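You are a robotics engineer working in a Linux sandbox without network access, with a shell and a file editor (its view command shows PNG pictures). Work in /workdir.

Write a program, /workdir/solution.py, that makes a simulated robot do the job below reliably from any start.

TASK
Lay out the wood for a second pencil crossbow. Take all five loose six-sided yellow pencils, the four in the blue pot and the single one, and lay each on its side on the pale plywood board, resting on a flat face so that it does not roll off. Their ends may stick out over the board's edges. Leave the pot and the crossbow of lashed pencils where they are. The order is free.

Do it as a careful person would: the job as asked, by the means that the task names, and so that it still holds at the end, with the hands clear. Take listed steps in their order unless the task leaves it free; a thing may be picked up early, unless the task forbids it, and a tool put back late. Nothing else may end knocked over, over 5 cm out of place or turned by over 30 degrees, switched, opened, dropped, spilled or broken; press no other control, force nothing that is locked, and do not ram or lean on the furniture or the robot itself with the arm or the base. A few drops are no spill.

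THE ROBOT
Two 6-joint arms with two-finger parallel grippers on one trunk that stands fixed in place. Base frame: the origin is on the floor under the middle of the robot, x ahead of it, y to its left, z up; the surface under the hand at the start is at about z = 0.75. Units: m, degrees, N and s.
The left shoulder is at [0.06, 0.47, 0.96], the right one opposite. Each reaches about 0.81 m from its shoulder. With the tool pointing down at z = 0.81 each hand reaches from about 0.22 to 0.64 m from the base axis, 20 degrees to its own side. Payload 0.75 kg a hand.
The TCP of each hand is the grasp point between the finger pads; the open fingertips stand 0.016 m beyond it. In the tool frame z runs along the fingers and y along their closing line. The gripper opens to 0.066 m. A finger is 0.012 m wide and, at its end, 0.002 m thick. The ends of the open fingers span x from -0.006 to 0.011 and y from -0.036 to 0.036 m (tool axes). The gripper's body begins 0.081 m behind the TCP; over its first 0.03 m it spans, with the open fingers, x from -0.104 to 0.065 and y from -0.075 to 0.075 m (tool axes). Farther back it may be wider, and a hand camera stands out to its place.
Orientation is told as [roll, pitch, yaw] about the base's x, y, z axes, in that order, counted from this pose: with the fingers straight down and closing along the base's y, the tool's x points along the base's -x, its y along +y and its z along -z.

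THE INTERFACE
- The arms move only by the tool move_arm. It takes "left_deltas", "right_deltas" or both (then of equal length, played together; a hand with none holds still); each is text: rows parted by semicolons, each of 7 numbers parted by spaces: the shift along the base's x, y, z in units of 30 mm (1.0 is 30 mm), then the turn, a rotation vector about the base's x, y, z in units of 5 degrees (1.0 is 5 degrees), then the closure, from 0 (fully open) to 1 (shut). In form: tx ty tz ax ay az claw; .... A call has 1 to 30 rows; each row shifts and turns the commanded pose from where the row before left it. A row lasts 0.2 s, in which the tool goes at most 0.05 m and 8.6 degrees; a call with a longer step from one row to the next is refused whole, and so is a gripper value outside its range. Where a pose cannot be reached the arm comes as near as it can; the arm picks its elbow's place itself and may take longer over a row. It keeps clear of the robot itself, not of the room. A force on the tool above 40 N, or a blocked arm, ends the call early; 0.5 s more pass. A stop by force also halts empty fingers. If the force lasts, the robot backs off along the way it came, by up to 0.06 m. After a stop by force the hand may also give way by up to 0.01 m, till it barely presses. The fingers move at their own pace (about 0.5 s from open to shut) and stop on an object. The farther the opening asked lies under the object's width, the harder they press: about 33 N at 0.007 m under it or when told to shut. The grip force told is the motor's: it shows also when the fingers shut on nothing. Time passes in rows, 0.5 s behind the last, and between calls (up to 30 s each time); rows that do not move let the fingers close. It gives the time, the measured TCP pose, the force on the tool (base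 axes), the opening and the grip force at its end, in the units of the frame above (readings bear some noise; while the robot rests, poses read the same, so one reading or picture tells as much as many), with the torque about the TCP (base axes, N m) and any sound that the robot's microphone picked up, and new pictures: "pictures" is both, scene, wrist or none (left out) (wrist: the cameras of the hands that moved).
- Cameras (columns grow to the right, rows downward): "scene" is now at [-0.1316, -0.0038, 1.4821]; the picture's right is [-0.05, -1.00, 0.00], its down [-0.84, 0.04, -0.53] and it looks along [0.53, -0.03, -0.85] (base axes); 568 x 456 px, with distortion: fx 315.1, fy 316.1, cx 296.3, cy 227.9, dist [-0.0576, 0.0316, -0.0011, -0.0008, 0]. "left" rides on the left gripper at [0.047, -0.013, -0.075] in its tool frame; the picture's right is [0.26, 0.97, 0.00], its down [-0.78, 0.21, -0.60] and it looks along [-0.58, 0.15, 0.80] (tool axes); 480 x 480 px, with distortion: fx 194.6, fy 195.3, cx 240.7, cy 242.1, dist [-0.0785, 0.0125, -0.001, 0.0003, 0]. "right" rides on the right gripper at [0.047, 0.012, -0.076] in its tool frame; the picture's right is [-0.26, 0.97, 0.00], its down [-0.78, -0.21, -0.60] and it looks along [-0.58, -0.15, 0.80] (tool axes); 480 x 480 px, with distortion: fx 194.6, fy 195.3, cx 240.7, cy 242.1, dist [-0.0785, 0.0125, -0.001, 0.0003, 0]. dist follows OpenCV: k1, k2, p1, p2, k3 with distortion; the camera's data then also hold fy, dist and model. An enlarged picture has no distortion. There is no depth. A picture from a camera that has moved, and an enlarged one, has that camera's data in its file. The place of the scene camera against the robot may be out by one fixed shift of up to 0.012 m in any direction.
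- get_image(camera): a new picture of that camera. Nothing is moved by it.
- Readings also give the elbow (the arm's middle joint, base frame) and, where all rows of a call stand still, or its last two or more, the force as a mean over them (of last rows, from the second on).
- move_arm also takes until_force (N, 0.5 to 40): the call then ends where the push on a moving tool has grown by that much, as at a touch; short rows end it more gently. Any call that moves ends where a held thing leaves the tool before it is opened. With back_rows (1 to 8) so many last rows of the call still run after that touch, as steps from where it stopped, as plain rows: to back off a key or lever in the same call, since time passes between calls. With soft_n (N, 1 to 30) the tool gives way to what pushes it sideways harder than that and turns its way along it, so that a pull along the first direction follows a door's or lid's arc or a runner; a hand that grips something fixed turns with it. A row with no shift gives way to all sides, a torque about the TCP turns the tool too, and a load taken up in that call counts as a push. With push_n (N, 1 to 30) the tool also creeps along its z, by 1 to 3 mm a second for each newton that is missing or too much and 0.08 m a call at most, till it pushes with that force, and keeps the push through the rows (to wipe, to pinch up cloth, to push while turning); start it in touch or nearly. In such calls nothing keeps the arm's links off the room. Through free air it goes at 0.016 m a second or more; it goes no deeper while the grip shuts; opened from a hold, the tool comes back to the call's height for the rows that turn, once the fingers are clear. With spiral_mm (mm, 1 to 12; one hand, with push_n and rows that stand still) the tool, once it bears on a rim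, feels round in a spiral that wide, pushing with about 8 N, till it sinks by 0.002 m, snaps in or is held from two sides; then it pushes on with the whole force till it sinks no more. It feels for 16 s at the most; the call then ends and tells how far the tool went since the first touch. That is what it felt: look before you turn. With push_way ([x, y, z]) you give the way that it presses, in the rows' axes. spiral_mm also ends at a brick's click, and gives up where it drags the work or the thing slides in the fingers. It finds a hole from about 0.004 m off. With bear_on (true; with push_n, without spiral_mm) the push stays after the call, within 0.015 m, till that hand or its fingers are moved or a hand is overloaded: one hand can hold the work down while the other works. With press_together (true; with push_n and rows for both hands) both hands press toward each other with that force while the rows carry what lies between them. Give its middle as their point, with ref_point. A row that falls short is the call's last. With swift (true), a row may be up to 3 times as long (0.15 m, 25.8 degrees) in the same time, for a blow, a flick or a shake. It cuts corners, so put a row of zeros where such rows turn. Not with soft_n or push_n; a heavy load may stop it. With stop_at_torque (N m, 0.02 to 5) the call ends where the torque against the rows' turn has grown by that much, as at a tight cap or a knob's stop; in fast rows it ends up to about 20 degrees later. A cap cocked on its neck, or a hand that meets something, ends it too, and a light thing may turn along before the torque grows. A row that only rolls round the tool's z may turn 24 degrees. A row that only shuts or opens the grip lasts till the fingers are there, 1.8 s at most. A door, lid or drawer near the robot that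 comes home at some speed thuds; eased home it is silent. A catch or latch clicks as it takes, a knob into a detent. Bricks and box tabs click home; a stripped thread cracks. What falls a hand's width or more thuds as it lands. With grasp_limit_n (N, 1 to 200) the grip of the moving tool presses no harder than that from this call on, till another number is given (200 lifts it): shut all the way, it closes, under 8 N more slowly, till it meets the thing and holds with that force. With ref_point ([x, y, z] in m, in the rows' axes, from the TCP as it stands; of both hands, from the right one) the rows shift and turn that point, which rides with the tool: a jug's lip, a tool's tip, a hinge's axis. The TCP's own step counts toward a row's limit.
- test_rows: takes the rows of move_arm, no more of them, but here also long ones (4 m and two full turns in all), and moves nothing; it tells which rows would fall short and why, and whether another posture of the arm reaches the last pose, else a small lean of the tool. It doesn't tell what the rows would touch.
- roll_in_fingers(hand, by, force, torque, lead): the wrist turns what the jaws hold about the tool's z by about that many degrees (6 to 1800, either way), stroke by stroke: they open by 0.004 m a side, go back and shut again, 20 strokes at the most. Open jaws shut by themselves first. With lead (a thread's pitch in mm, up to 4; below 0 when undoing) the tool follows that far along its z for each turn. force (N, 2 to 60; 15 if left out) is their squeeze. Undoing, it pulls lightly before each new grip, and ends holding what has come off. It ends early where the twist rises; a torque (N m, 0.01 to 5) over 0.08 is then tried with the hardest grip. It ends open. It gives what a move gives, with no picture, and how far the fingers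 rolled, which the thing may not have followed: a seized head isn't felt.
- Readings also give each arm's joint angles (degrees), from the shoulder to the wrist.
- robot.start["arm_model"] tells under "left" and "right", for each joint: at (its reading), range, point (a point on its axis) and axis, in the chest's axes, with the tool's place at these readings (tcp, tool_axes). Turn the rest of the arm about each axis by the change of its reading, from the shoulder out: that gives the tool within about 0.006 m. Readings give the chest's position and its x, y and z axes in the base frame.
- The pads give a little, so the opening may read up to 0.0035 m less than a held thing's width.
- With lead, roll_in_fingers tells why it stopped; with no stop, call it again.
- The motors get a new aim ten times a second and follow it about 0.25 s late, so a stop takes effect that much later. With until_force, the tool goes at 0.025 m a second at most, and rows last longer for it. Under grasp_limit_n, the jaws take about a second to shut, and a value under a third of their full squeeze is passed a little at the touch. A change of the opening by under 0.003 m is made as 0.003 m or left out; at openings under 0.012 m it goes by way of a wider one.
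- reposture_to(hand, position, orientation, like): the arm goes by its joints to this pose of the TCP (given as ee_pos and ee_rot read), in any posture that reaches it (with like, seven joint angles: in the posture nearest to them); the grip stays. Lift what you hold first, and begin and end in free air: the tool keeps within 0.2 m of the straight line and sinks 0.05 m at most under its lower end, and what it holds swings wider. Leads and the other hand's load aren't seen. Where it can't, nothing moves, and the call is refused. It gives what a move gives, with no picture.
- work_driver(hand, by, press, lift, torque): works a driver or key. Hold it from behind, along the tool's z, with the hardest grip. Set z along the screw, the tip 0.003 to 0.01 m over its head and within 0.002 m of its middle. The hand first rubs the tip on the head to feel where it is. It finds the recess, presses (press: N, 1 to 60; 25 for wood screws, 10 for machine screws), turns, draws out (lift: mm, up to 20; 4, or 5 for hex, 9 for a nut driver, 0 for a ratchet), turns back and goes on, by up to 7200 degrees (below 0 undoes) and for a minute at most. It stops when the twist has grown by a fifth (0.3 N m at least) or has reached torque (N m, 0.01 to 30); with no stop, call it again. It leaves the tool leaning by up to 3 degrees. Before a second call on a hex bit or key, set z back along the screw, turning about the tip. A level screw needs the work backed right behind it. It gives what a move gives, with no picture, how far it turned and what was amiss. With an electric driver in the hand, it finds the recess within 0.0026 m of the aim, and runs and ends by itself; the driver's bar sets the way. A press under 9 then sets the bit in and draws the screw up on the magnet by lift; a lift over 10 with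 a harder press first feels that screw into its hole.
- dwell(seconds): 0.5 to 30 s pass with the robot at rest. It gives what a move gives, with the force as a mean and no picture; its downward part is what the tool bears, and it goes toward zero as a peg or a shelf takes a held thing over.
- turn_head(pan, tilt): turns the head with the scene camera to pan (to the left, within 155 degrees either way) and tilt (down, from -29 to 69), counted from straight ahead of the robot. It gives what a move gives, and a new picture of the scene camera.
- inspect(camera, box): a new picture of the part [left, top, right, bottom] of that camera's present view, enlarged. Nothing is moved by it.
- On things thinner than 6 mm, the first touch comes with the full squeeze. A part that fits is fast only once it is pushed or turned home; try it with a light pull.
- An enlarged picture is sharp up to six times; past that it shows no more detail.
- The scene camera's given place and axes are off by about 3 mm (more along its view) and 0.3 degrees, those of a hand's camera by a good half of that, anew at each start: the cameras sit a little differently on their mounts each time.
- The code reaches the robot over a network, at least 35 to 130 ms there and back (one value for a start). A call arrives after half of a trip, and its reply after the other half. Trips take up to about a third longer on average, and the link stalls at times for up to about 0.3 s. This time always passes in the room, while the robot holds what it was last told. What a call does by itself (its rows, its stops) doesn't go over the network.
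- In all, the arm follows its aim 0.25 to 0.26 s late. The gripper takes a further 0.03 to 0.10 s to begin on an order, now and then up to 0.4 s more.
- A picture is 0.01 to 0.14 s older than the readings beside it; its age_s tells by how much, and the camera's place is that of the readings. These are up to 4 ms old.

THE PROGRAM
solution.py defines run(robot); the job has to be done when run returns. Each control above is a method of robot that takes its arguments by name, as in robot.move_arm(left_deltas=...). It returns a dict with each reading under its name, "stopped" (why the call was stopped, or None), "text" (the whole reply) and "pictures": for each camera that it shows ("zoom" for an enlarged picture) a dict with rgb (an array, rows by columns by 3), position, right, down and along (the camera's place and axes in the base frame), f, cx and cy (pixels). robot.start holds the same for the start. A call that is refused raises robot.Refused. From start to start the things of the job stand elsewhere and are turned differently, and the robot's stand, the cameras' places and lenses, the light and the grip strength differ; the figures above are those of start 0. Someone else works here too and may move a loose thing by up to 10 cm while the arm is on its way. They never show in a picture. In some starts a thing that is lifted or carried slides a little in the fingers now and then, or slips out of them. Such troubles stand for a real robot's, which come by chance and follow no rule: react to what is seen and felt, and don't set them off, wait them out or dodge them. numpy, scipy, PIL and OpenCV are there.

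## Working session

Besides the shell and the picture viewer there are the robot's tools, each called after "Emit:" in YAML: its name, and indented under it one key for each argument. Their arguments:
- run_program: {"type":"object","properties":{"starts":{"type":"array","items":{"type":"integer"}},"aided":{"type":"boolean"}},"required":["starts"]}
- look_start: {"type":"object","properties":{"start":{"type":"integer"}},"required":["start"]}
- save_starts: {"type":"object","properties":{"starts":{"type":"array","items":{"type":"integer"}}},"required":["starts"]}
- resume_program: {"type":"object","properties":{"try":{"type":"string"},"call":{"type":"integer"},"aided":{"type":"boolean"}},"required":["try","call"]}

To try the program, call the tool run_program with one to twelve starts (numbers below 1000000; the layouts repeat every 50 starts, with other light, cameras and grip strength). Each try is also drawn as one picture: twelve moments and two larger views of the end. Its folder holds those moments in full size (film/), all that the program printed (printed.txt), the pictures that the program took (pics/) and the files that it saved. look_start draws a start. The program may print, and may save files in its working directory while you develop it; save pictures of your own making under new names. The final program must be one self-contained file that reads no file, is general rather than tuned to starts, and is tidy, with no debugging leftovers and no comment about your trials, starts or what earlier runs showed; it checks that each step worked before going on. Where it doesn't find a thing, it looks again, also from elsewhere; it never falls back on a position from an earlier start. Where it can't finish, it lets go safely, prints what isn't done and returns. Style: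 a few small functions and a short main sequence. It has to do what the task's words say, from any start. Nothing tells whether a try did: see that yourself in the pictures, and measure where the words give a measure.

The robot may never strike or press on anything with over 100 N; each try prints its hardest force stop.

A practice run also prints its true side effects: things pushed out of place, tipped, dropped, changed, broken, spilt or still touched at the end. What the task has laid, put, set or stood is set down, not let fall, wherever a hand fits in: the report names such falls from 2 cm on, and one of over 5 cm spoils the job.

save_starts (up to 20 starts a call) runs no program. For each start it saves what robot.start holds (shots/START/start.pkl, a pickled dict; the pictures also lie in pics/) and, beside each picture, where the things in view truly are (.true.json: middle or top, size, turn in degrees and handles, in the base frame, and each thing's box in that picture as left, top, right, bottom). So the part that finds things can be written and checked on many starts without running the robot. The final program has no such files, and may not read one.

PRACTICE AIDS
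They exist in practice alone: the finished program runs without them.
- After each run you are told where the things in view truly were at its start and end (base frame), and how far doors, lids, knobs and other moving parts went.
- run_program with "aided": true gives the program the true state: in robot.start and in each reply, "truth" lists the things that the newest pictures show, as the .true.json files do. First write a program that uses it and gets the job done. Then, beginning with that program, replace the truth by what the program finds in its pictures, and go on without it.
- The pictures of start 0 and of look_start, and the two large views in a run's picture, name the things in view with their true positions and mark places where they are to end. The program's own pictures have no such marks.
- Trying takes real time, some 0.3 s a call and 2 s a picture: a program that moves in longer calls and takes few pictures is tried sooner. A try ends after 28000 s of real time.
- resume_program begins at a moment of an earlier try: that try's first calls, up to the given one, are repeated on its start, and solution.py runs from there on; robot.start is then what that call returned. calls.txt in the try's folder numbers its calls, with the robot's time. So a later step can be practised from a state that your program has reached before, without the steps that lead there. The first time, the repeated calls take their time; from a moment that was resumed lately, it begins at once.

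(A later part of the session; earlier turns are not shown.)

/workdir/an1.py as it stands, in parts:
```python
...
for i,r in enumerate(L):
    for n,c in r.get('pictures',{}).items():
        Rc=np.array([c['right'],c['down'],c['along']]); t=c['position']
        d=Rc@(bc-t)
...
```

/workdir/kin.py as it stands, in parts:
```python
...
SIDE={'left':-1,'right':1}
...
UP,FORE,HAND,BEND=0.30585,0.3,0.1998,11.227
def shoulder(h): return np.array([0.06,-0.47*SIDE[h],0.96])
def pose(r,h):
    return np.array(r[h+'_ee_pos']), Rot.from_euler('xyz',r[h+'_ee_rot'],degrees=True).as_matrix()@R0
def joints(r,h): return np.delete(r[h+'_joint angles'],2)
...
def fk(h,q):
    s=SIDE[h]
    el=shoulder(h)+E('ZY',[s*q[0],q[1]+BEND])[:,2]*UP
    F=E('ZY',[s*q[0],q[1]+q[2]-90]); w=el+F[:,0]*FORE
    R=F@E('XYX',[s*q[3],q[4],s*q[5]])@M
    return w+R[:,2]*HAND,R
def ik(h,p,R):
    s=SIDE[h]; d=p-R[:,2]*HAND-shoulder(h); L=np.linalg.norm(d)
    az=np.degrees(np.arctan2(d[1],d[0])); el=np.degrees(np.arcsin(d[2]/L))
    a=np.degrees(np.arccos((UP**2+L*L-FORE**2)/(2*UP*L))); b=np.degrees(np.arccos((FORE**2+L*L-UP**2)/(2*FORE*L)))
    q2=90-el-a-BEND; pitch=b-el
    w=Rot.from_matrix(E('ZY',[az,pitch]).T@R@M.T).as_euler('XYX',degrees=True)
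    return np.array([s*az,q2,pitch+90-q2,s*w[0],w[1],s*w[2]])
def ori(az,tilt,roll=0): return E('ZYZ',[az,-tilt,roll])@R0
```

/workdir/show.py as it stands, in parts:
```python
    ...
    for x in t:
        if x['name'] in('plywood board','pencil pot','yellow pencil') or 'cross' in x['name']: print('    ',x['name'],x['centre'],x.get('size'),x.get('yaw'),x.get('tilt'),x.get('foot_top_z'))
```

```bash
cd /workdir; cat > an2.py <<'E'
import sys, cv2
from kin import *
from scipy.optimize import least_squares
from scipy import ndimage as ni
def K(c): return np.array([[c['f'],0,c['cx']],[0,c.get('fy',c['f']),c['cy']],[0,0,1]])
def axes(c): return np.array([c['right'],c['down'],c['along']]).T
def edge_rays(c,bc):
    g=cv2.GaussianBlur(c['rgb'].astype(np.float32),(0,0),0.7)[...,0]
    d=axes(c).T@(bc-c['position']); uv=cv2.projectPoints(d[None],np.zeros(3),np.zeros(3),K(c),c['dist'])[0].ravel().astype(int)
    win=ni.median_filter(g,7)[max(uv[1]-30,0):uv[1]+30,uv[0]-30:uv[0]+30]; j,i=np.unravel_index(win.argmax(),win.shape); top=win.max()
    k,lab=cv2.connectedComponents(cv2.morphologyEx((g>0.72*top).astype(np.uint8),cv2.MORPH_OPEN,np.ones((5,5)))); l=lab[max(uv[1]-30,0)+j,uv[0]-30+i]
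    cnt=max(cv2.findContours((lab==l).astype(np.uint8),cv2.RETR_EXTERNAL,cv2.CHAIN_APPROX_NONE)[0],key=len).astype(float)[:,0]
    gy,gx=np.gradient(g); n=np.stack([ni.map_coordinates(a,cnt.T[::-1],order=1) for a in(gx,gy)],1); n/=np.linalg.norm(n,axis=1)[:,None]+1e-9
    t=np.arange(-3,3.01,0.25); P=cnt[:,None]+n[:,None]*t[:,None]
    pr=np.gradient(ni.map_coordinates(g,[P[...,1],P[...,0]],order=3),axis=1); w=np.clip(pr-0.6*pr.max(1)[:,None],0,None)+1e-9
    cnt=cnt+n*((w*t).sum(1)/w.sum(1))[:,None]
    xy=cv2.undistortPoints(cnt[:,None],K(c),c['dist']).reshape(-1,2); return np.c_[xy,np.ones(len(xy))][::3]
for run in sys.argv[1:]:
    L=pickle.load(open(f'runs/{run}/log.pkl','rb')); T={t['name']:t for t in L[0]['truth']}['plywood board']
    bc=np.array(T['centre'])+[0,0,0.006]; a=np.radians(T['yaw'])
    def dist(o,dd,b):
        P=o+dd*((0.762-o[2])/dd[:,2])[:,None]-bc-[b[0],b[1],0]; aa=a+b[2]
        return np.maximum(abs(P@[np.cos(aa),np.sin(aa),0])-0.075,abs(P@[-np.sin(aa),np.cos(aa),0])-0.055)*1000
    for h in('right','left'):
        V=[]
        for r in L[1:]:
            if h not in r['pictures']: continue
            c=r['pictures'][h]; ray=edge_rays(c,bc); p,R=pose(r,h); q=joints(r,h)
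            res=lambda x:dist(c['position']+x[3:],ray@(Rot.from_rotvec(x[:3]).as_matrix()@axes(c)).T,[0,0,0])
            s=least_squares(lambda x:np.r_[res(x),x[3:]*300],np.zeros(6),loss='soft_l1',f_scale=3); s=least_squares(res,s.x,loss='cauchy',f_scale=0.5)
            pt=c['position']+s.x[3:]+Rot.from_rotvec(s.x[:3]).apply(p-c['position'])
            V.append(dict(q=q,p=p,R=R,c=c,ray=ray,x=s.x,tcp=pt-p,med=np.median(abs(s.fun))))
        def cam(v,x):
            p0,Ra=fk(h,v['q']); p1,Rb=fk(h,v['q']+x[:6]); D=Rb@Ra.T
            return p1+D@(v['c']['position']-p0)+Rb@x[9:12]/1000, D@Rot.from_rotvec(Ra@x[12:15],degrees=True).as_matrix()@axes(v['c']),p1-p0,D
        def res(x):
            out=[dist(cam(v,x)[0],v['ray']@cam(v,x)[1].T,x[6:9]/1000) for v in V]
            return np.concatenate(out+[x[9:12]/2,x[12:15]/0.2])
        s=least_squares(res,np.zeros(15),loss='soft_l1',f_scale=2); s=least_squares(res,s.x,loss='cauchy',f_scale=0.5)
        print(run,h,'dq',s.x[:6].round(2),'board',s.x[6:9].round(1),'mount',s.x[9:].round(2),'med',np.median(abs(s.fun)).round(2))
        if run==sys.argv[1] and h=='right':
          for v in V:
            o,Rc,dp,D=cam(v,s.x)
            print('  ',v['q'].round(0),'tcp',(v['tcp']*1000).round(1),'model',(dp*1000).round(1),'rot res',Rot.from_matrix(Rot.from_rotvec(v['x'][:3]).as_matrix()@D.T).as_rotvec(degrees=True).round(1),round(v['med'],2),np.median(abs(dist(o,v['ray']@Rc.T,s.x[6:9]/1000))).round(1),((v['R'].T@(v['c']['position']-v['p']))*1000).round(1))
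E
python3 an2.py 004_start10 004_start1 004_start3
```

```text
004_start10 right dq [ 0.51  0.24 -0.28 -4.38 -0.64 -5.82] board [  8.3  -6.1 -10.8] mount [-0.72 -1.58 -1.23  0.05 -0.1   0.  ] med 0.17
   [  44.    4.   89.    9.   86. -159.] tcp [ 0.5  1.2 -0.2] model [10.5 -6.1 -1.8] rot res [-0.1 -0.1  0.6] 0.07 0.2 [ 46.8  11.6 -75.2]
   [ 20.  -5. 119.  36.  69. 142.] tcp [-3.9 -2.3 -5.1] model [ 2.9 -9.1 -7.4] rot res [-0.3  0.1  0.8] 0.1 0.3 [ 46.7  11.8 -74.9]
   [38. 38. 47. 25. 96. 26.] tcp [ 1.5  2.3 -5.6] model [ 8.  -5.4 -6.7] rot res [-0.5 -0.1  0.6] 0.06 0.1 [ 47.6  13.2 -75.1]
   [ 13.  23.  75.  49.  95. -50.] tcp [ -3.6   1.1 -11.1] model [  1.9  -6.2 -12. ] rot res [-0.1 -0.2  0.5] 0.07 0.1 [ 47.1  13.2 -74.7]
   [ 37.  -8. 109.   8.  62. 101.] tcp [  36.3  -75.7 -113.3] model [ 8.6 -6.2 -0.5] rot res [26.7  7.3  5. ] 0.51 0.5 [ 47.8  12.1 -75.5]
   [ 61. -20. 114.  -6.  64.  97.] tcp [4.1 3.3 4.8] model [11.  -1.7  3.3] rot res [-0.4  0.   0.4] 0.11 0.2 [ 48.   12.4 -75.6]
   [44. 22. 65. 13. 89. 55.] tcp [ 2.9  1.4 -1.6] model [ 9.8 -5.4 -3.1] rot res [-0.5 -0.   0.6] 0.05 0.1 [ 47.8  13.1 -75.4]
   [ 74.  -5. 120. -36.  54. 121.] tcp [-0.9  9.4  8.1] model [7.5 5.8 7.1] rot res [-0.2 -0.2  0.4] 0.1 0.2 [ 47.8  12.6 -75.7]
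   [53. 24. 69.  6. 81. 48.] tcp [2.1 1.5 0.2] model [10.4 -3.7 -1.4] rot res [-0.2 -0.4  0.6] 0.06 0.1 [ 47.9  13.1 -75.3]
   [ 63.   0. 103.  -5.  66. -73.] tcp [5.9 7.1 4.7] model [10.9 -0.7  2.1] rot res [-0.1  0.7  0.7] 0.11 0.2 [ 46.2  12.5 -75.5]
   [  46.   -4.   99.   10.   82. -152.] tcp [ 2.5  1.4 -0.4] model [10.9 -5.9 -1.8] rot res [-0.1  0.1  0.6] 0.07 0.1 [ 46.5  11.6 -75.3]
   [ 76.  15.  72. -29.  90. 142.] tcp [1.1 8.6 8.1] model [9.8 1.8 7.6] rot res [-0.6  0.2  0.3] 0.08 0.2 [ 48.   11.9 -75.9]
   [ 52. -10. 106.  -6.  76. 168.] tcp [ 5.4 -2.3  0.6] model [11.7 -3.8  2.4] rot res [0.8 0.4 0.6] 0.12 0.4 [ 47.5  11.5 -75.4]
   [ 68.  25.  68.  -0.  87. -92.] tcp [1.2 6.7 1.2] model [11.4 -0.7  0.1] rot res [-0.  -0.1  0.6] 0.07 0.1 [ 46.1  12.2 -75.4]
   [ 36.  21.  84.  34.  69. -44.] tcp [-0.4  0.1 -6.4] model [ 5.4 -6.3 -7.6] rot res [ 0.1 -0.1  0.6] 0.07 0.1 [ 46.8  13.3 -75.4]
   [48. 20. 71.  1. 84. 67.] tcp [4.3 3.3 2.1] model [10.4 -4.7  0.1] rot res [-0.7  0.2  0.6] 0.08 0.2 [ 48.   12.7 -75.7]
   [ 29.  25.  71.  27.  88. 144.] tcp [-2.1 -0.4 -5.2] model [ 6.4 -7.5 -7.1] rot res [-0.3  0.1  0.7] 0.05 0.2 [ 47.7  11.4 -75. ]
   [ 45.   8. 101.   9.  47.  36.] tcp [-0.5  2.7  1. ] model [ 7.1 -3.  -0.6] rot res [-0.2 -0.3  0.5] 0.08 0.1 [ 48.1  13.2 -75.6]
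   [  33.   11.   87.   25.   76. -123.] tcp [ 1.9  1.5 -4. ] model [ 7.1 -7.2 -5.9] rot res [-0.   0.5  0.8] 0.08 0.1 [ 46.1  12.4 -75. ]
   [ 26.  -3.  94.  14.  91. 143.] tcp [-143.    14.6   43.5] model [ 8.1 -9.3 -3.3] rot res [ -5.1 -23.6  -2.2] 0.21 0.3 [ 47.5  11.8 -75. ]
   [   9.  -18.  130.   61.   67. -115.] tcp [-5.8  0.1 -9.9] model [ -1.4  -5.7 -11.2] rot res [ 0.1 -0.   0.7] 0.15 0.3 [ 46.5  13.2 -74.8]
   [57. 17. 78. -9. 66. 30.] tcp [-163.3 -117.   -48.4] model [ 9.6 -1.4  3. ] rot res [ 22.  -34.3   9.8] 0.76 0.1 [ 47.5  13.2 -75.8]
   [ 57.   3. 102.  -1.  57. -77.] tcp [4.  6.6 3.4] model [ 9.5 -1.7  1.2] rot res [-0.2  0.6  0.7] 0.09 0.2 [ 46.4  12.4 -75.6]
   [48. 28. 66.  0. 86. 78.] tcp [1.2 0.2 2.4] model [10.4 -4.5 -0.1] rot res [ 0.  -0.3  0.7] 0.07 0.2 [ 48.   12.7 -75.3]
004_start10 left dq [-0.42  0.05 -0.52  3.6   0.22  1.54] board [ -3.4  -5.5 -12.8] mount [-0.43 -1.62 -0.98 -0.09  0.12 -0.  ] med 0.17
004_start1 right dq [ 0.44 -0.12 -0.12 -0.81  0.81 -1.29] board [-2.5 -1.  -0. ] mount [-0.08  0.26 -0.42 -0.05 -0.08 -0.01] med 0.26
004_start1 left dq [ 3.12 -0.59  0.81  0.11  0.34 -0.86] board [-26.  -14.  -58.4] mount [ 0.98 -0.56 -0.24 -0.1   0.03  0.  ] med 0.17
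004_start3 right dq [ 0.76  0.01  0.17 -2.61 -1.83  0.99] board [ 3.9 -1.6  5.4] mount [-0.56 -0.58  1.08 -0.19 -0.29 -0.  ] med 0.2
004_start3 left dq [-2.66  0.01 -0.43  2.9   1.59  0.48] board [13.2  6.9 38.3] mount [ 1.35  0.45 -1.5  -0.06 -0.07 -0.01] med 0.19
```

```bash
cd /workdir; cat > an3.py <<'E'
from kin import *
import warnings; warnings.simplefilter('ignore')
LO=np.array([-175,-104,2,-175,-105,-175.])+6; HI=np.array([175,70,160,175,126,175.])-6
def torque(h,r):
    q=joints(r,h); p,R=fk(h,q); out=[]
    for j in range(6):
        p1,R1=fk(h,q+np.eye(6)[j]*0.01); out.append(((p1-p)@r[h+'_ft_force']+Rot.from_matrix(R1@R.T).as_rotvec()@r[h+'_moment'])/np.radians(0.01))
    return np.array(out)
import re
L=pickle.load(open('runs/003_start10/log.pkl','rb')); rows=[l for l in open('runs/003_start10/printed.txt') if 'qm-qc' in l]
L=[r for r in L if 'tag' in r]
Eo=np.array([[float(v) for v in re.search(r'qm-qc \[([^]]*)\]',l).group(1).split()] for l in rows])[2:55]; Tq=np.array([torque('right',r) for r in L[2:55]])
for j in range(6):
    k=np.polyfit(Tq[:,j],Eo[:,j],1); print(j,'deg/Nm, centre',k.round(3),'res',np.std(Eo[:,j]-np.polyval(k,Tq[:,j])).round(3),'tau range',Tq[:,j].min().round(2),Tq[:,j].max().round(2))
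for run in('004_start10','004_start1','004_start3'):
    L=pickle.load(open(f'runs/{run}/log.pkl','rb')); bd=np.array({t['name']:t for t in L[0]['truth']}['plywood board']['centre'])
    print(run,open(f'runs/{run}/printed.txt').read()[:300])
    rng=np.random.default_rng(0); i=1
    for h,o,N in(('right','left',24),('left','right',14)):
        n=0; D=[]
        while n<N:
            p=np.array([rng.uniform(0.22,0.45),-SIDE[h]*rng.uniform(-0.15,0.3),rng.uniform(0.98,1.08) if h=='right' else rng.uniform(0.93,1.05)])
            if h=='left' and p[1]<0: continue
            R=ori(SIDE[h]*rng.uniform(-10,130),rng.uniform(0,80),rng.uniform(-180,180))
            if np.linalg.norm(p-R[:,2]*HAND-shoulder(h))>0.58: continue
            q=ik(h,p,R)
            if (q<LO).any() or (q>HI).any(): continue
            d=R.T@(bd-p)-[0.047,0,-0.075]; d/=np.linalg.norm(d)
            if d@[0.05,0,1]<0.975: continue
            r=L[i]
            if np.linalg.norm(pose(r,h)[0]-p)>0.04: continue
            D.append([ik(h,*pose(r,h))-q,torque(h,r),np.sign(q-joints(L[i-1],h))]); i+=1; n+=1
        D=np.array(D)
        print(' ',h,end=' ')
        for j in range(6):
            k=np.polyfit(D[:,1,j],D[:,0,j],1); b=np.polyfit(D[:,2,j],D[:,0,j],1)
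            print(f'| q{j+1} c {k[0]:.2f} mid {k[1]:.2f}~{np.std(D[:,0,j]-np.polyval(k,D[:,1,j])):.2f} band {-b[0]:.2f}~{np.std(D[:,0,j]-np.polyval(b,D[:,2,j])):.2f}',end=' ')
        print()
E
python3 an3.py
```

```text
0 deg/Nm, centre [ 0.226 -0.039] res 0.107 tau range -0.92 0.74
1 deg/Nm, centre [0.106 1.543] res 0.921 tau range -2.99 4.04
2 deg/Nm, centre [0.072 0.334] res 0.3 tau range -6.01 5.95
3 deg/Nm, centre [-0.081  0.059] res 0.119 tau range -0.29 0.32
4 deg/Nm, centre [-0.026  0.084] res 0.25 tau range -4.6 4.71
5 deg/Nm, centre [ 3.477 -0.023] res 0.184 tau range -0.07 0.08
004_start10 
  right | q1 c 0.00 mid -0.01~0.16 band 0.15~0.06 | q2 c 0.07 mid 1.11~0.77 band 0.73~0.28 | q3 c 0.08 mid 0.33~0.14 band 0.32~0.12 | q4 c -0.25 mid -0.04~0.23 band 0.14~0.20 | q5 c -0.05 mid 0.01~0.17 band 0.16~0.13 | q6 c 5.12 mid -0.01~0.19 band 0.25~0.16 
  left | q1 c 0.07 mid 0.02~0.11 band 0.12~0.06 | q2 c -0.20 mid 0.95~0.51 band 0.52~0.23 | q3 c 0.09 mid 0.29~0.19 band 0.40~0.12 | q4 c -0.12 mid -0.05~0.33 band 0.16~0.30 | q5 c -0.07 mid 0.13~0.21 band 0.21~0.18 | q6 c 1.25 mid -0.06~0.31 band 0.13~0.29 
004_start1 
  right | q1 c 0.01 mid -0.05~0.13 band 0.12~0.05 | q2 c -0.07 mid 1.12~0.88 band 0.80~0.37 | q3 c 0.08 mid 0.30~0.15 band 0.36~0.13 | q4 c -0.21 mid -0.06~0.24 band 0.17~0.21 | q5 c -0.03 mid 0.04~0.25 band 0.22~0.14 | q6 c 1.13 mid -0.08~0.25 band 0.17~0.19 
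  left | q1 c -0.02 mid -0.02~0.15 band 0.12~0.08 | q2 c -0.33 mid 1.14~0.62 band 0.63~0.24 | q3 c 0.08 mid 0.29~0.13 band 0.36~0.13 | q4 c 0.17 mid -0.07~0.28 band 0.14~0.25 | q5 c -0.07 mid 0.09~0.16 band 0.21~0.11 | q6 c 1.34 mid -0.09~0.29 band 0.20~0.22 
004_start3 
  right | q1 c -0.02 mid -0.01~0.16 band 0.15~0.06 | q2 c -0.36 mid 1.39~0.82 band 0.86~0.34 | q3 c 0.08 mid 0.32~0.19 band 0.37~0.19 | q4 c -0.16 mid -0.06~0.33 band 0.27~0.20 | q5 c -0.03 mid 0.03~0.20 band 0.17~0.15 | q6 c 1.28 mid -0.03~0.28 band 0.21~0.19 
  left | q1 c 0.06 mid 0.03~0.18 band 0.18~0.09 | q2 c -0.04 mid 1.03~0.84 band 0.65~0.54 | q3 c 0.09 mid 0.33~0.28 band 0.43~0.19 | q4 c 0.20 mid -0.13~0.30 band 0.20~0.25 | q5 c -0.04 mid -0.04~0.29 band 0.14~0.27 | q6 c 1.44 mid 0.13~0.27 band 0.17~0.24 
```

```bash
cd /workdir; python3 - <<'E'
s=open('an3.py').read()
s=s.replace("np.sign(q-joints(L[i-1],h))])","q-joints(L[i-1],h),q])").replace("for run in(","ALL=[]\nfor run in(").replace("        D=np.array(D)\n","        D=np.array(D); ALL.append(D); continue\n")
s+='''
D=np.concatenate(ALL); q=D[:,3]
re=UP*np.sin(np.radians(q[:,1]+BEND)); rw=re+FORE*np.cos(np.radians(q[:,1]+q[:,2]-90))
for j in range(6):
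    for sg in(1,-1):
        m=D[:,2,j]*sg>3
        print(j+1,sg,m.sum(),'mean',D[m,0,j].mean().round(2),'sd',D[m,0,j].std().round(2),end='')
        if j in(1,2):
            A=np.c_[np.ones(m.sum()),rw[m]]; k=np.linalg.lstsq(A,D[m,0,j])[0]; print('  fit',k.round(2),np.std(A@k-D[m,0,j]).round(2),end='')
        print()
for D in ALL:
    q=D[:,3]; rw=UP*np.sin(np.radians(q[:,1]+BEND))+FORE*np.cos(np.radians(q[:,1]+q[:,2]-90))
    for sg in(1,-1):
        m=D[:,2,1]*sg>3; o=np.argsort(rw[m]); print(sg,' '.join(f'{a:.2f}:{b:.1f}' for a,b in zip(rw[m][o],D[m,0,1][o])))
'''
exec(s)
E
```

```text
0 deg/Nm, centre [ 0.226 -0.039] res 0.107 tau range -0.92 0.74
1 deg/Nm, centre [0.106 1.543] res 0.921 tau range -2.99 4.04
2 deg/Nm, centre [0.072 0.334] res 0.3 tau range -6.01 5.95
3 deg/Nm, centre [-0.081  0.059] res 0.119 tau range -0.29 0.32
4 deg/Nm, centre [-0.026  0.084] res 0.25 tau range -4.6 4.71
5 deg/Nm, centre [ 3.477 -0.023] res 0.184 tau range -0.07 0.08
004_start10 
004_start1 
004_start3 
1 1 53 mean -0.15 sd 0.07
1 -1 50 mean 0.13 sd 0.07
2 1 50 mean 0.28 sd 0.13  fit [-0.25  1.16] 0.11
2 -1 55 mean 1.75 sd 0.45  fit [0.28 4.66] 0.13
3 1 54 mean -0.03 sd 0.13  fit [-0.05  0.06] 0.13
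3 -1 56 mean 0.72 sd 0.17  fit [0.56 0.35] 0.17
4 1 53 mean -0.25 sd 0.26
4 -1 50 mean 0.12 sd 0.22
5 1 54 mean -0.17 sd 0.16
5 -1 51 mean 0.21 sd 0.18
6 1 56 mean -0.22 sd 0.22
6 -1 56 mean 0.17 sd 0.23
1 0.38:0.3 0.43:0.3 0.44:0.3 0.46:0.3 0.47:0.5 0.48:0.4 0.48:0.1 0.49:0.4 0.53:0.3
-1 0.24:1.2 0.25:1.4 0.30:1.7 0.30:1.5 0.30:1.5 0.30:1.6 0.33:1.6 0.34:1.6 0.35:1.8 0.36:1.9 0.38:2.1 0.45:2.3 0.45:2.3 0.46:2.4
1 0.36:0.2 0.47:0.4 0.47:0.3 0.50:0.4 0.52:0.4 0.52:0.2
-1 0.16:1.0 0.17:1.0 0.21:1.3 0.25:1.2 0.30:1.7 0.36:1.9
1 0.31:0.1 0.42:0.3 0.42:0.3 0.44:0.5 0.45:0.2 0.46:0.2 0.49:0.3 0.49:0.3 0.50:0.4 0.51:0.5 0.52:0.5
-1 0.16:1.1 0.19:1.4 0.24:1.4 0.26:1.6 0.26:1.5 0.30:1.6 0.36:2.1 0.42:2.3 0.42:2.2 0.46:2.3 0.51:2.9
1 0.28:-0.0 0.36:0.1 0.45:0.4 0.45:0.2 0.48:0.3 0.49:0.4 0.51:0.2
-1 0.21:1.4 0.23:1.4 0.24:1.5 0.26:1.7 0.30:1.7 0.31:1.8
1 0.34:-0.1 0.44:0.3 0.46:0.2 0.47:0.4 0.48:0.3 0.48:0.1 0.49:0.4 0.49:0.3 0.52:0.2 0.52:0.3 0.53:0.5
-1 0.24:1.3 0.25:1.2 0.30:1.7 0.30:1.6 0.30:1.7 0.38:2.1 0.40:2.1 0.42:2.4 0.43:2.2 0.45:2.5 0.45:2.4 0.46:2.4
1 0.42:0.3 0.45:0.3 0.47:0.4 0.50:0.2 0.52:0.2 0.52:0.1
-1 0.16:1.1 0.17:0.9 0.21:1.5 0.30:1.9 0.31:2.0 0.40:2.3
```

```bash
cd /workdir
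cat > an4.py <<'E'
import pickle, json, numpy as np, cv2
from PIL import Image
tiles=[]
for s in range(20):
    d=pickle.load(open(f'shots/{s}/start.pkl','rb'))
    line=f'{s:2d}'
    for cam in('scene','right','left'):
        g=cv2.GaussianBlur(d['pictures'][cam]['rgb'].astype(np.float32),(0,0),0.6)+4
        Y=np.log(np.sqrt(g[...,0]*g[...,1])/g[...,2]); RG=np.log(g[...,0]/g[...,1]); V=g[...,1]
        T=json.load(open(f'shots/{s}/pics/000_{cam}.true.json'))['things']
        line+=f' | {cam[0]} med {np.median(Y):.2f} {np.median(RG):.2f} {np.median(V):.0f}'
        for name in('plywood board','yellow pencil','pencil pot'):
            for t in T:
                if t['name']==name:
                    l,tp,r,b=t['box']; sl=np.s_[tp:b,l:r]
                    if Y[sl].size<200 or (cam!='scene' and name=='pencil pot'): continue
                    f={'plywood board':V,'yellow pencil':Y,'pencil pot':-Y}[name][sl]; m=f>np.percentile(f,{'plywood board':70,'yellow pencil':95,'pencil pot':70}[name])
                    line+=f' {name[:2]} {np.median(Y[sl][m]):.2f} {np.median(RG[sl][m]):.2f} {np.median(V[sl][m]):.0f}'; break
        if s in(0,3,7,12):
            tiles.append(cv2.resize(cv2.applyColorMap(np.clip((Y+0.5)*160,0,255).astype(np.uint8),cv2.COLORMAP_TURBO),(400,400)))
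    print(line.replace('0.','.'))
cv2.imwrite('m3.png',np.hstack([np.vstack(tiles[i:i+3]) for i in range(0,12,3)]))
E
python3 an4.py
```

```text
 0 | s med -.16 -.20 82 pl .10 -.05 201 ye .60 .03 64 pe -.46 -.51 60 | r med -.00 -.07 82 ye .76 .11 116 | l med -.09 -.14 68 pl .10 -.05 201 ye .47 .01 141Traceback (most recent call last):
  File "/workdir/an4.py", line 15, in <module>
    l,tp,r,b=t['box']; sl=np.s_[tp:b,l:r]
             ~^^^^^^^
KeyError: 'box'
```

```bash
cd /workdir; sed -i "s/if t\['name'\]==name:/if t['name']==name and 'box' in t:/" an4.py; python3 an4.py
```

```text
 0 | s med -.16 -.20 82 pl .10 -.05 201 ye .60 .03 64 pe -.46 -.51 60 | r med -.00 -.07 82 ye .76 .11 116 | l med -.09 -.14 68 pl .10 -.05 201 ye .47 .01 141
 1 | s med -.01 -.05 88 pl .21 .03 194 ye .74 .12 77 pe -.33 -.39 58 | r med -.07 -.12 71 ye .70 .07 105 | l med -.04 -.10 67 pl .12 -.03 199 ye .52 .04 149
 2 | s med -.07 -.09 105 pl .13 -.02 208 ye .60 .05 67 pe -.40 -.45 61 | r med .02 -.05 63 ye .71 .12 92 | l med .02 -.10 73 pl .15 -.03 199 ye .56 .04 143
 3 | s med -.08 -.14 81 pl .15 -.04 177 ye .60 .02 47 pe -.42 -.49 50 | r med .01 -.06 76 | l med -.09 -.13 57 pl .13 -.03 169 ye .73 .08 90
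 4 | s med -.07 -.10 77 pl .15 -.01 179 ye .59 .07 85 pe -.41 -.45 49 | r med -.04 -.12 79 ye .68 .05 122 | l med -.03 -.08 73 pl .15 -.01 197 ye .52 .06 141
 5 | s med -.04 -.07 76 pl .19 .01 171 ye .70 .10 50 pe -.38 -.43 45 | r med .02 -.05 65 pl .21 .02 175 ye .78 .13 94 | l med -.06 -.11 70 pl .15 -.02 198 ye .50 .03 149
 6 | s med -.08 -.16 75 pl .18 -.03 179 ye .62 .05 87 pe -.38 -.47 54 | r med -.05 -.14 77 pl .16 -.06 208 ye .61 .03 119 | l med -.03 -.13 59 ye .52 .01 126
 7 | s med .02 -.06 83 pl .25 .03 181 ye .77 .11 78 pe -.31 -.40 53 | r med -.05 -.13 73 | l med .08 -.06 54 pl .24 .03 157 ye .62 .08 108
 8 | s med -.03 -.07 101 pl .19 .01 185 ye .49 .06 87 pe -.34 -.40 59 | r med -.12 -.17 68 pl .09 -.08 196 ye .57 .01 116 | l med -.02 -.07 65 ye .52 .07 132
 9 | s med -.09 -.11 89 pl .14 -.03 178 ye .47 .03 85 pe -.42 -.46 54 | r med -.15 -.20 57 pl .07 -.10 167 ye .61 -.00 97 | l med -.01 -.08 50 pl .17 .00 156 ye .56 .07 110
10 | s med -.05 -.08 113 pl .14 -.01 203 ye .60 .07 61 pe -.40 -.43 54 | r med .01 -.06 79 pl .18 .01 221 ye .76 .12 119 | l med -.03 -.10 57 pl .13 -.02 180 ye .54 .04 128
11 | s med -.07 -.12 94 pl .17 -.04 178 ye .58 .03 59 pe -.41 -.48 50 | r med -.03 -.10 60 pl .17 -.02 178 ye .72 .04 22 | l med -.00 -.11 57 pl .16 -.02 172 ye .57 .04 114
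12 | s med -.06 -.12 89 pl .17 -.01 201 ye .58 .06 93 pe -.39 -.45 62 | r med -.04 -.10 63 pl .17 -.01 191 ye .74 .09 101 | l med .03 -.07 48 pl .19 .01 154 ye .59 .07 107
13 | s med -.07 -.10 88 pl .15 -.02 183 ye .58 .05 90 pe -.41 -.46 54 | r med -.03 -.08 76 pl .18 .00 185 ye .66 .08 116 | l med -.02 -.13 67 pl .15 -.05 181 ye .56 .01 132
14 | s med -.10 -.15 89 pl .11 -.05 194 ye .60 .00 54 pe -.46 -.51 55 | r med -.01 -.10 71 | l med -.00 -.10 70 pl .14 -.02 202 ye .53 .04 134
15 | s med -.07 -.11 95 pl .15 -.02 208 ye .53 .05 105 pe -.39 -.44 59 | r med -.05 -.10 71 pl .16 -.02 193 ye .64 .07 111 | l med -.05 -.12 72 pl .15 -.03 201 ye .68 .05 66
16 | s med -.07 -.13 87 pl .14 -.03 191 ye .59 .04 88 pe -.39 -.45 56 | r med -.07 -.13 74 pl .12 -.04 214 ye .61 .05 121 | l med -.02 -.09 68 pl .16 -.00 193 ye .76 .10 95
17 | s med -.08 -.12 124 pl .11 -.05 211 ye .49 .02 107 pe -.41 -.47 64 | r med -.04 -.12 88 pl .13 -.03 215 ye .61 .04 147 | l med -.07 -.14 71 pl .10 -.04 193 ye .72 .06 101
18 | s med -.07 -.11 72 pl .17 -.02 178 ye .67 .07 70 pe -.40 -.46 52 | r med -.01 -.08 59 ye .76 .11 101 | l med -.02 -.07 68 pl .19 .01 194 ye .52 .06 137
19 | s med -.05 -.11 105 pl .13 -.03 212 ye .56 .04 114 pe -.37 -.44 69 | r med -.07 -.14 77 pl .11 -.04 205 ye .63 .05 124 | l med -.01 -.10 71 pl .13 -.02 197 ye .51 .03 154
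```

View /workdir/m3.png

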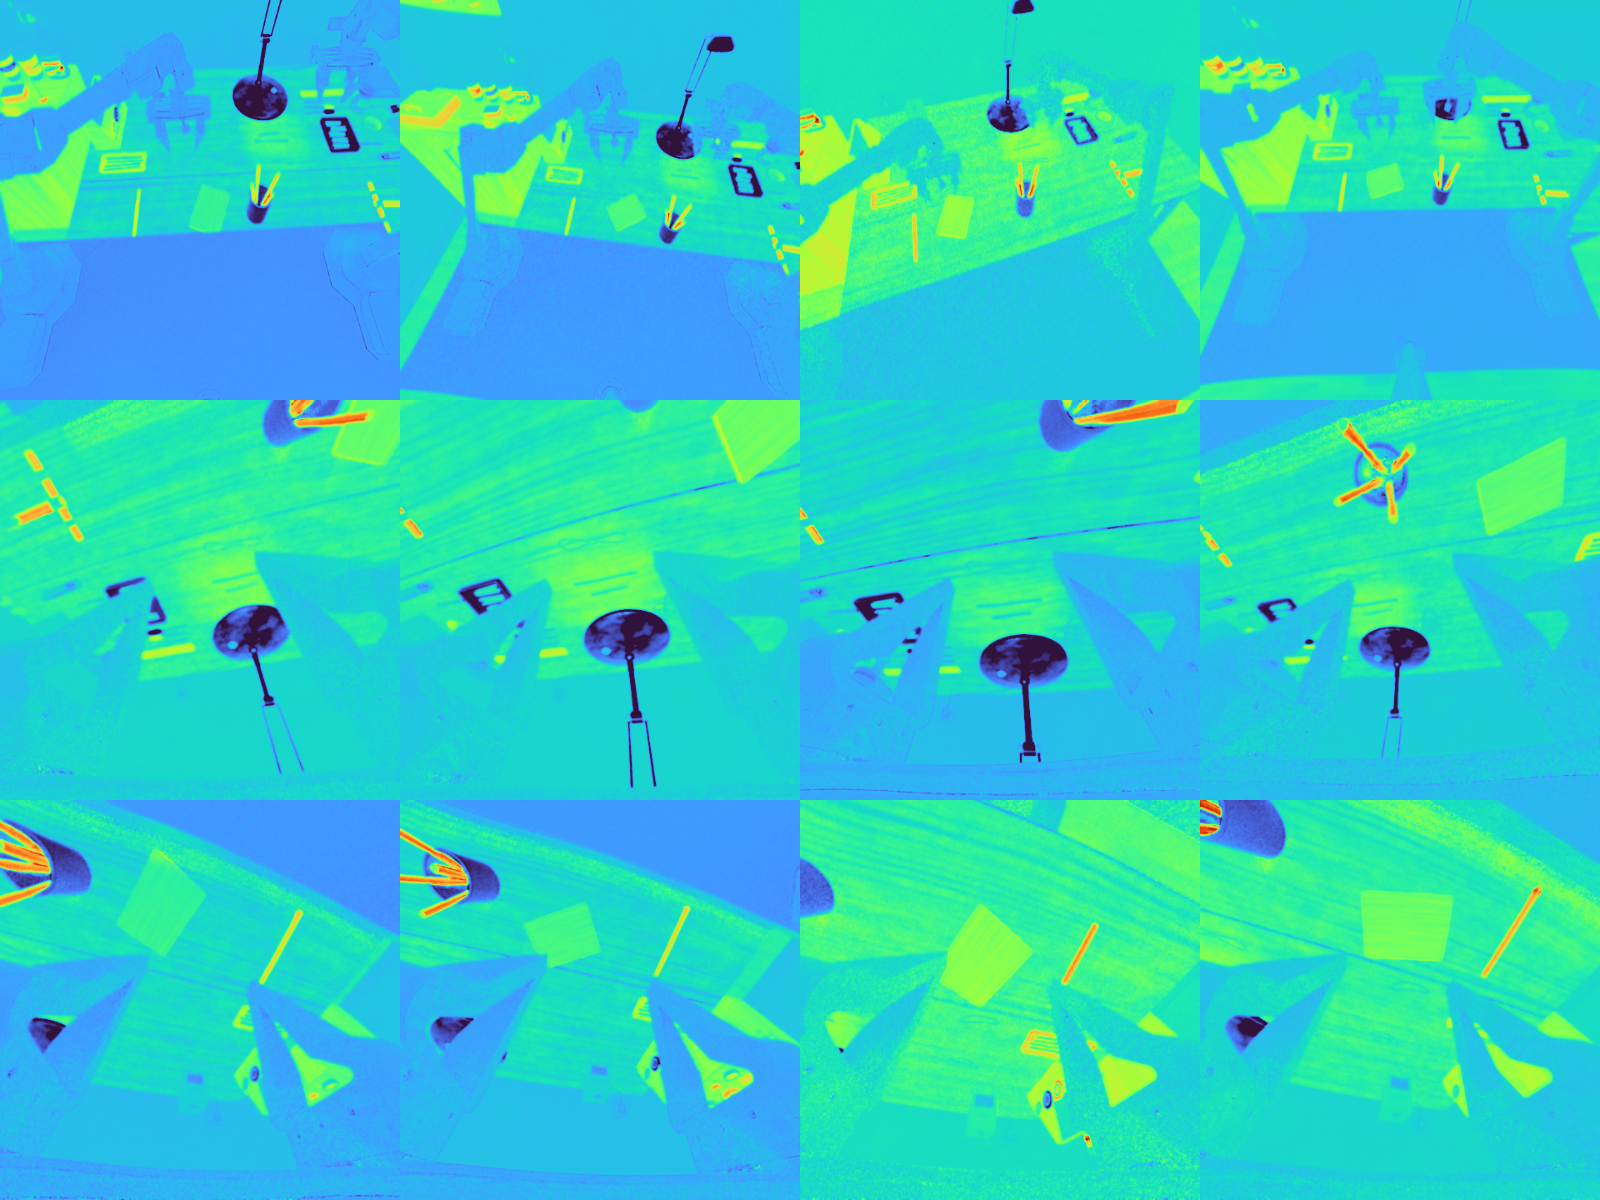

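```bash
cd /workdir; cat > an5.py <<'E'
import pickle, json, numpy as np, cv2
def K(c): return np.array([[c['f'],0,c['cx']],[0,c.get('fy',c['f']),c['cy']],[0,0,1]])
def axes(c): return np.array([c['right'],c['down'],c['along']]).T
def proj(c,P): return cv2.projectPoints((P-c['position'])@axes(c),np.zeros(3),np.zeros(3),K(c),c['dist'])[0][:,0]
def ray(c,uv): return axes(c)@np.r_[cv2.undistortPoints(np.array([[uv]],float),K(c),c['dist']).ravel(),1]
A=[];b=[]
for s in range(20):
    d=pickle.load(open(f'shots/{s}/start.pkl','rb'))
    for cam in('scene','left'):
        c=d['pictures'][cam]; xs=np.arange(0.07 if cam=='left' else 0.15,0.24 if cam=='scene' else 0.2,0.001); y=0.2 if cam=='scene' else c['position'][1]+0.08
        uv=proj(c,np.c_[xs,xs*0+y,xs*0+0.75])
        if uv.min()<0: continue
        g=cv2.GaussianBlur(c['rgb'].astype(np.float32),(0,0),1); v=g[uv[:,1].round().astype(int),uv[:,0].round().astype(int)]; f=v[:,2]-v[:,0]
        x=xs[np.argmin(f[6:]-f[:-6])+3]; o=c['position']; k=(x-o[0])/(0.75-o[2])
        A.append([1,-k]); b.append(o[0]-k*o[2])
from scipy.optimize import least_squares
A=np.array(A); s=least_squares(lambda x:A@x-b,[0.16,0.83],loss='cauchy',f_scale=0.01); print(len(b),'platform edge x,z',s.x)
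def tri(obs):
    M=np.zeros((3,3)); v=np.zeros(3)
    for s,cam,uv in obs:
        c=pickle.load(open(f'shots/{s}/start.pkl','rb'))['pictures'][cam]; pot=[t for t in json.load(open(f'shots/{s}/pics/000_scene.true.json'))['things'] if t['name']=='pencil pot'][0]['centre']
        o=c['position']-[pot[0]-0.27,pot[1]+0.25,0]; d=ray(c,uv); d/=np.linalg.norm(d); P=np.eye(3)-np.outer(d,d); M+=P; v+=P@o
    return np.linalg.solve(M,v)
c=pickle.load(open('shots/2/start.pkl','rb'))['pictures']['scene']
for n,uv in dict(deskleft1=(180,255),deskleft2=(222,180),cabtop1=(47,150),cabtop2=(190,160),cabtop3=(235,125),box=(240,190)).items():
    d=ray(c,uv); print(n,[(c['position']+d*(z-c['position'][2])/d[2]).round(3) for z in(0.75,0.9)])
d=pickle.load(open('shots/12/start.pkl','rb')); c=d['pictures']['right']
cv2.imwrite('m3.png',np.hstack([pickle.load(open(f'shots/{s}/start.pkl','rb'))['pictures']['left']['rgb'][...,::-1] for s in(3,5,17)]))
E
python3 an5.py
```

```text
20 platform edge x,z [0.15862963 0.87962846]
deskleft1 [array([0.246, 0.533, 0.75 ]), array([0.171, 0.429, 0.9  ])]
deskleft2 [array([0.665, 0.551, 0.75 ]), array([0.505, 0.443, 0.9  ])]
cabtop1 [array([0.69 , 1.578, 0.75 ]), array([0.525, 1.262, 0.9  ])]
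cabtop2 [array([0.775, 0.776, 0.75 ]), array([0.593, 0.623, 0.9  ])]
cabtop3 [array([1.152, 0.682, 0.75 ]), array([0.894, 0.548, 0.9  ])]
box [array([0.618, 0.444, 0.75 ]), array([0.468, 0.358, 0.9  ])]
```

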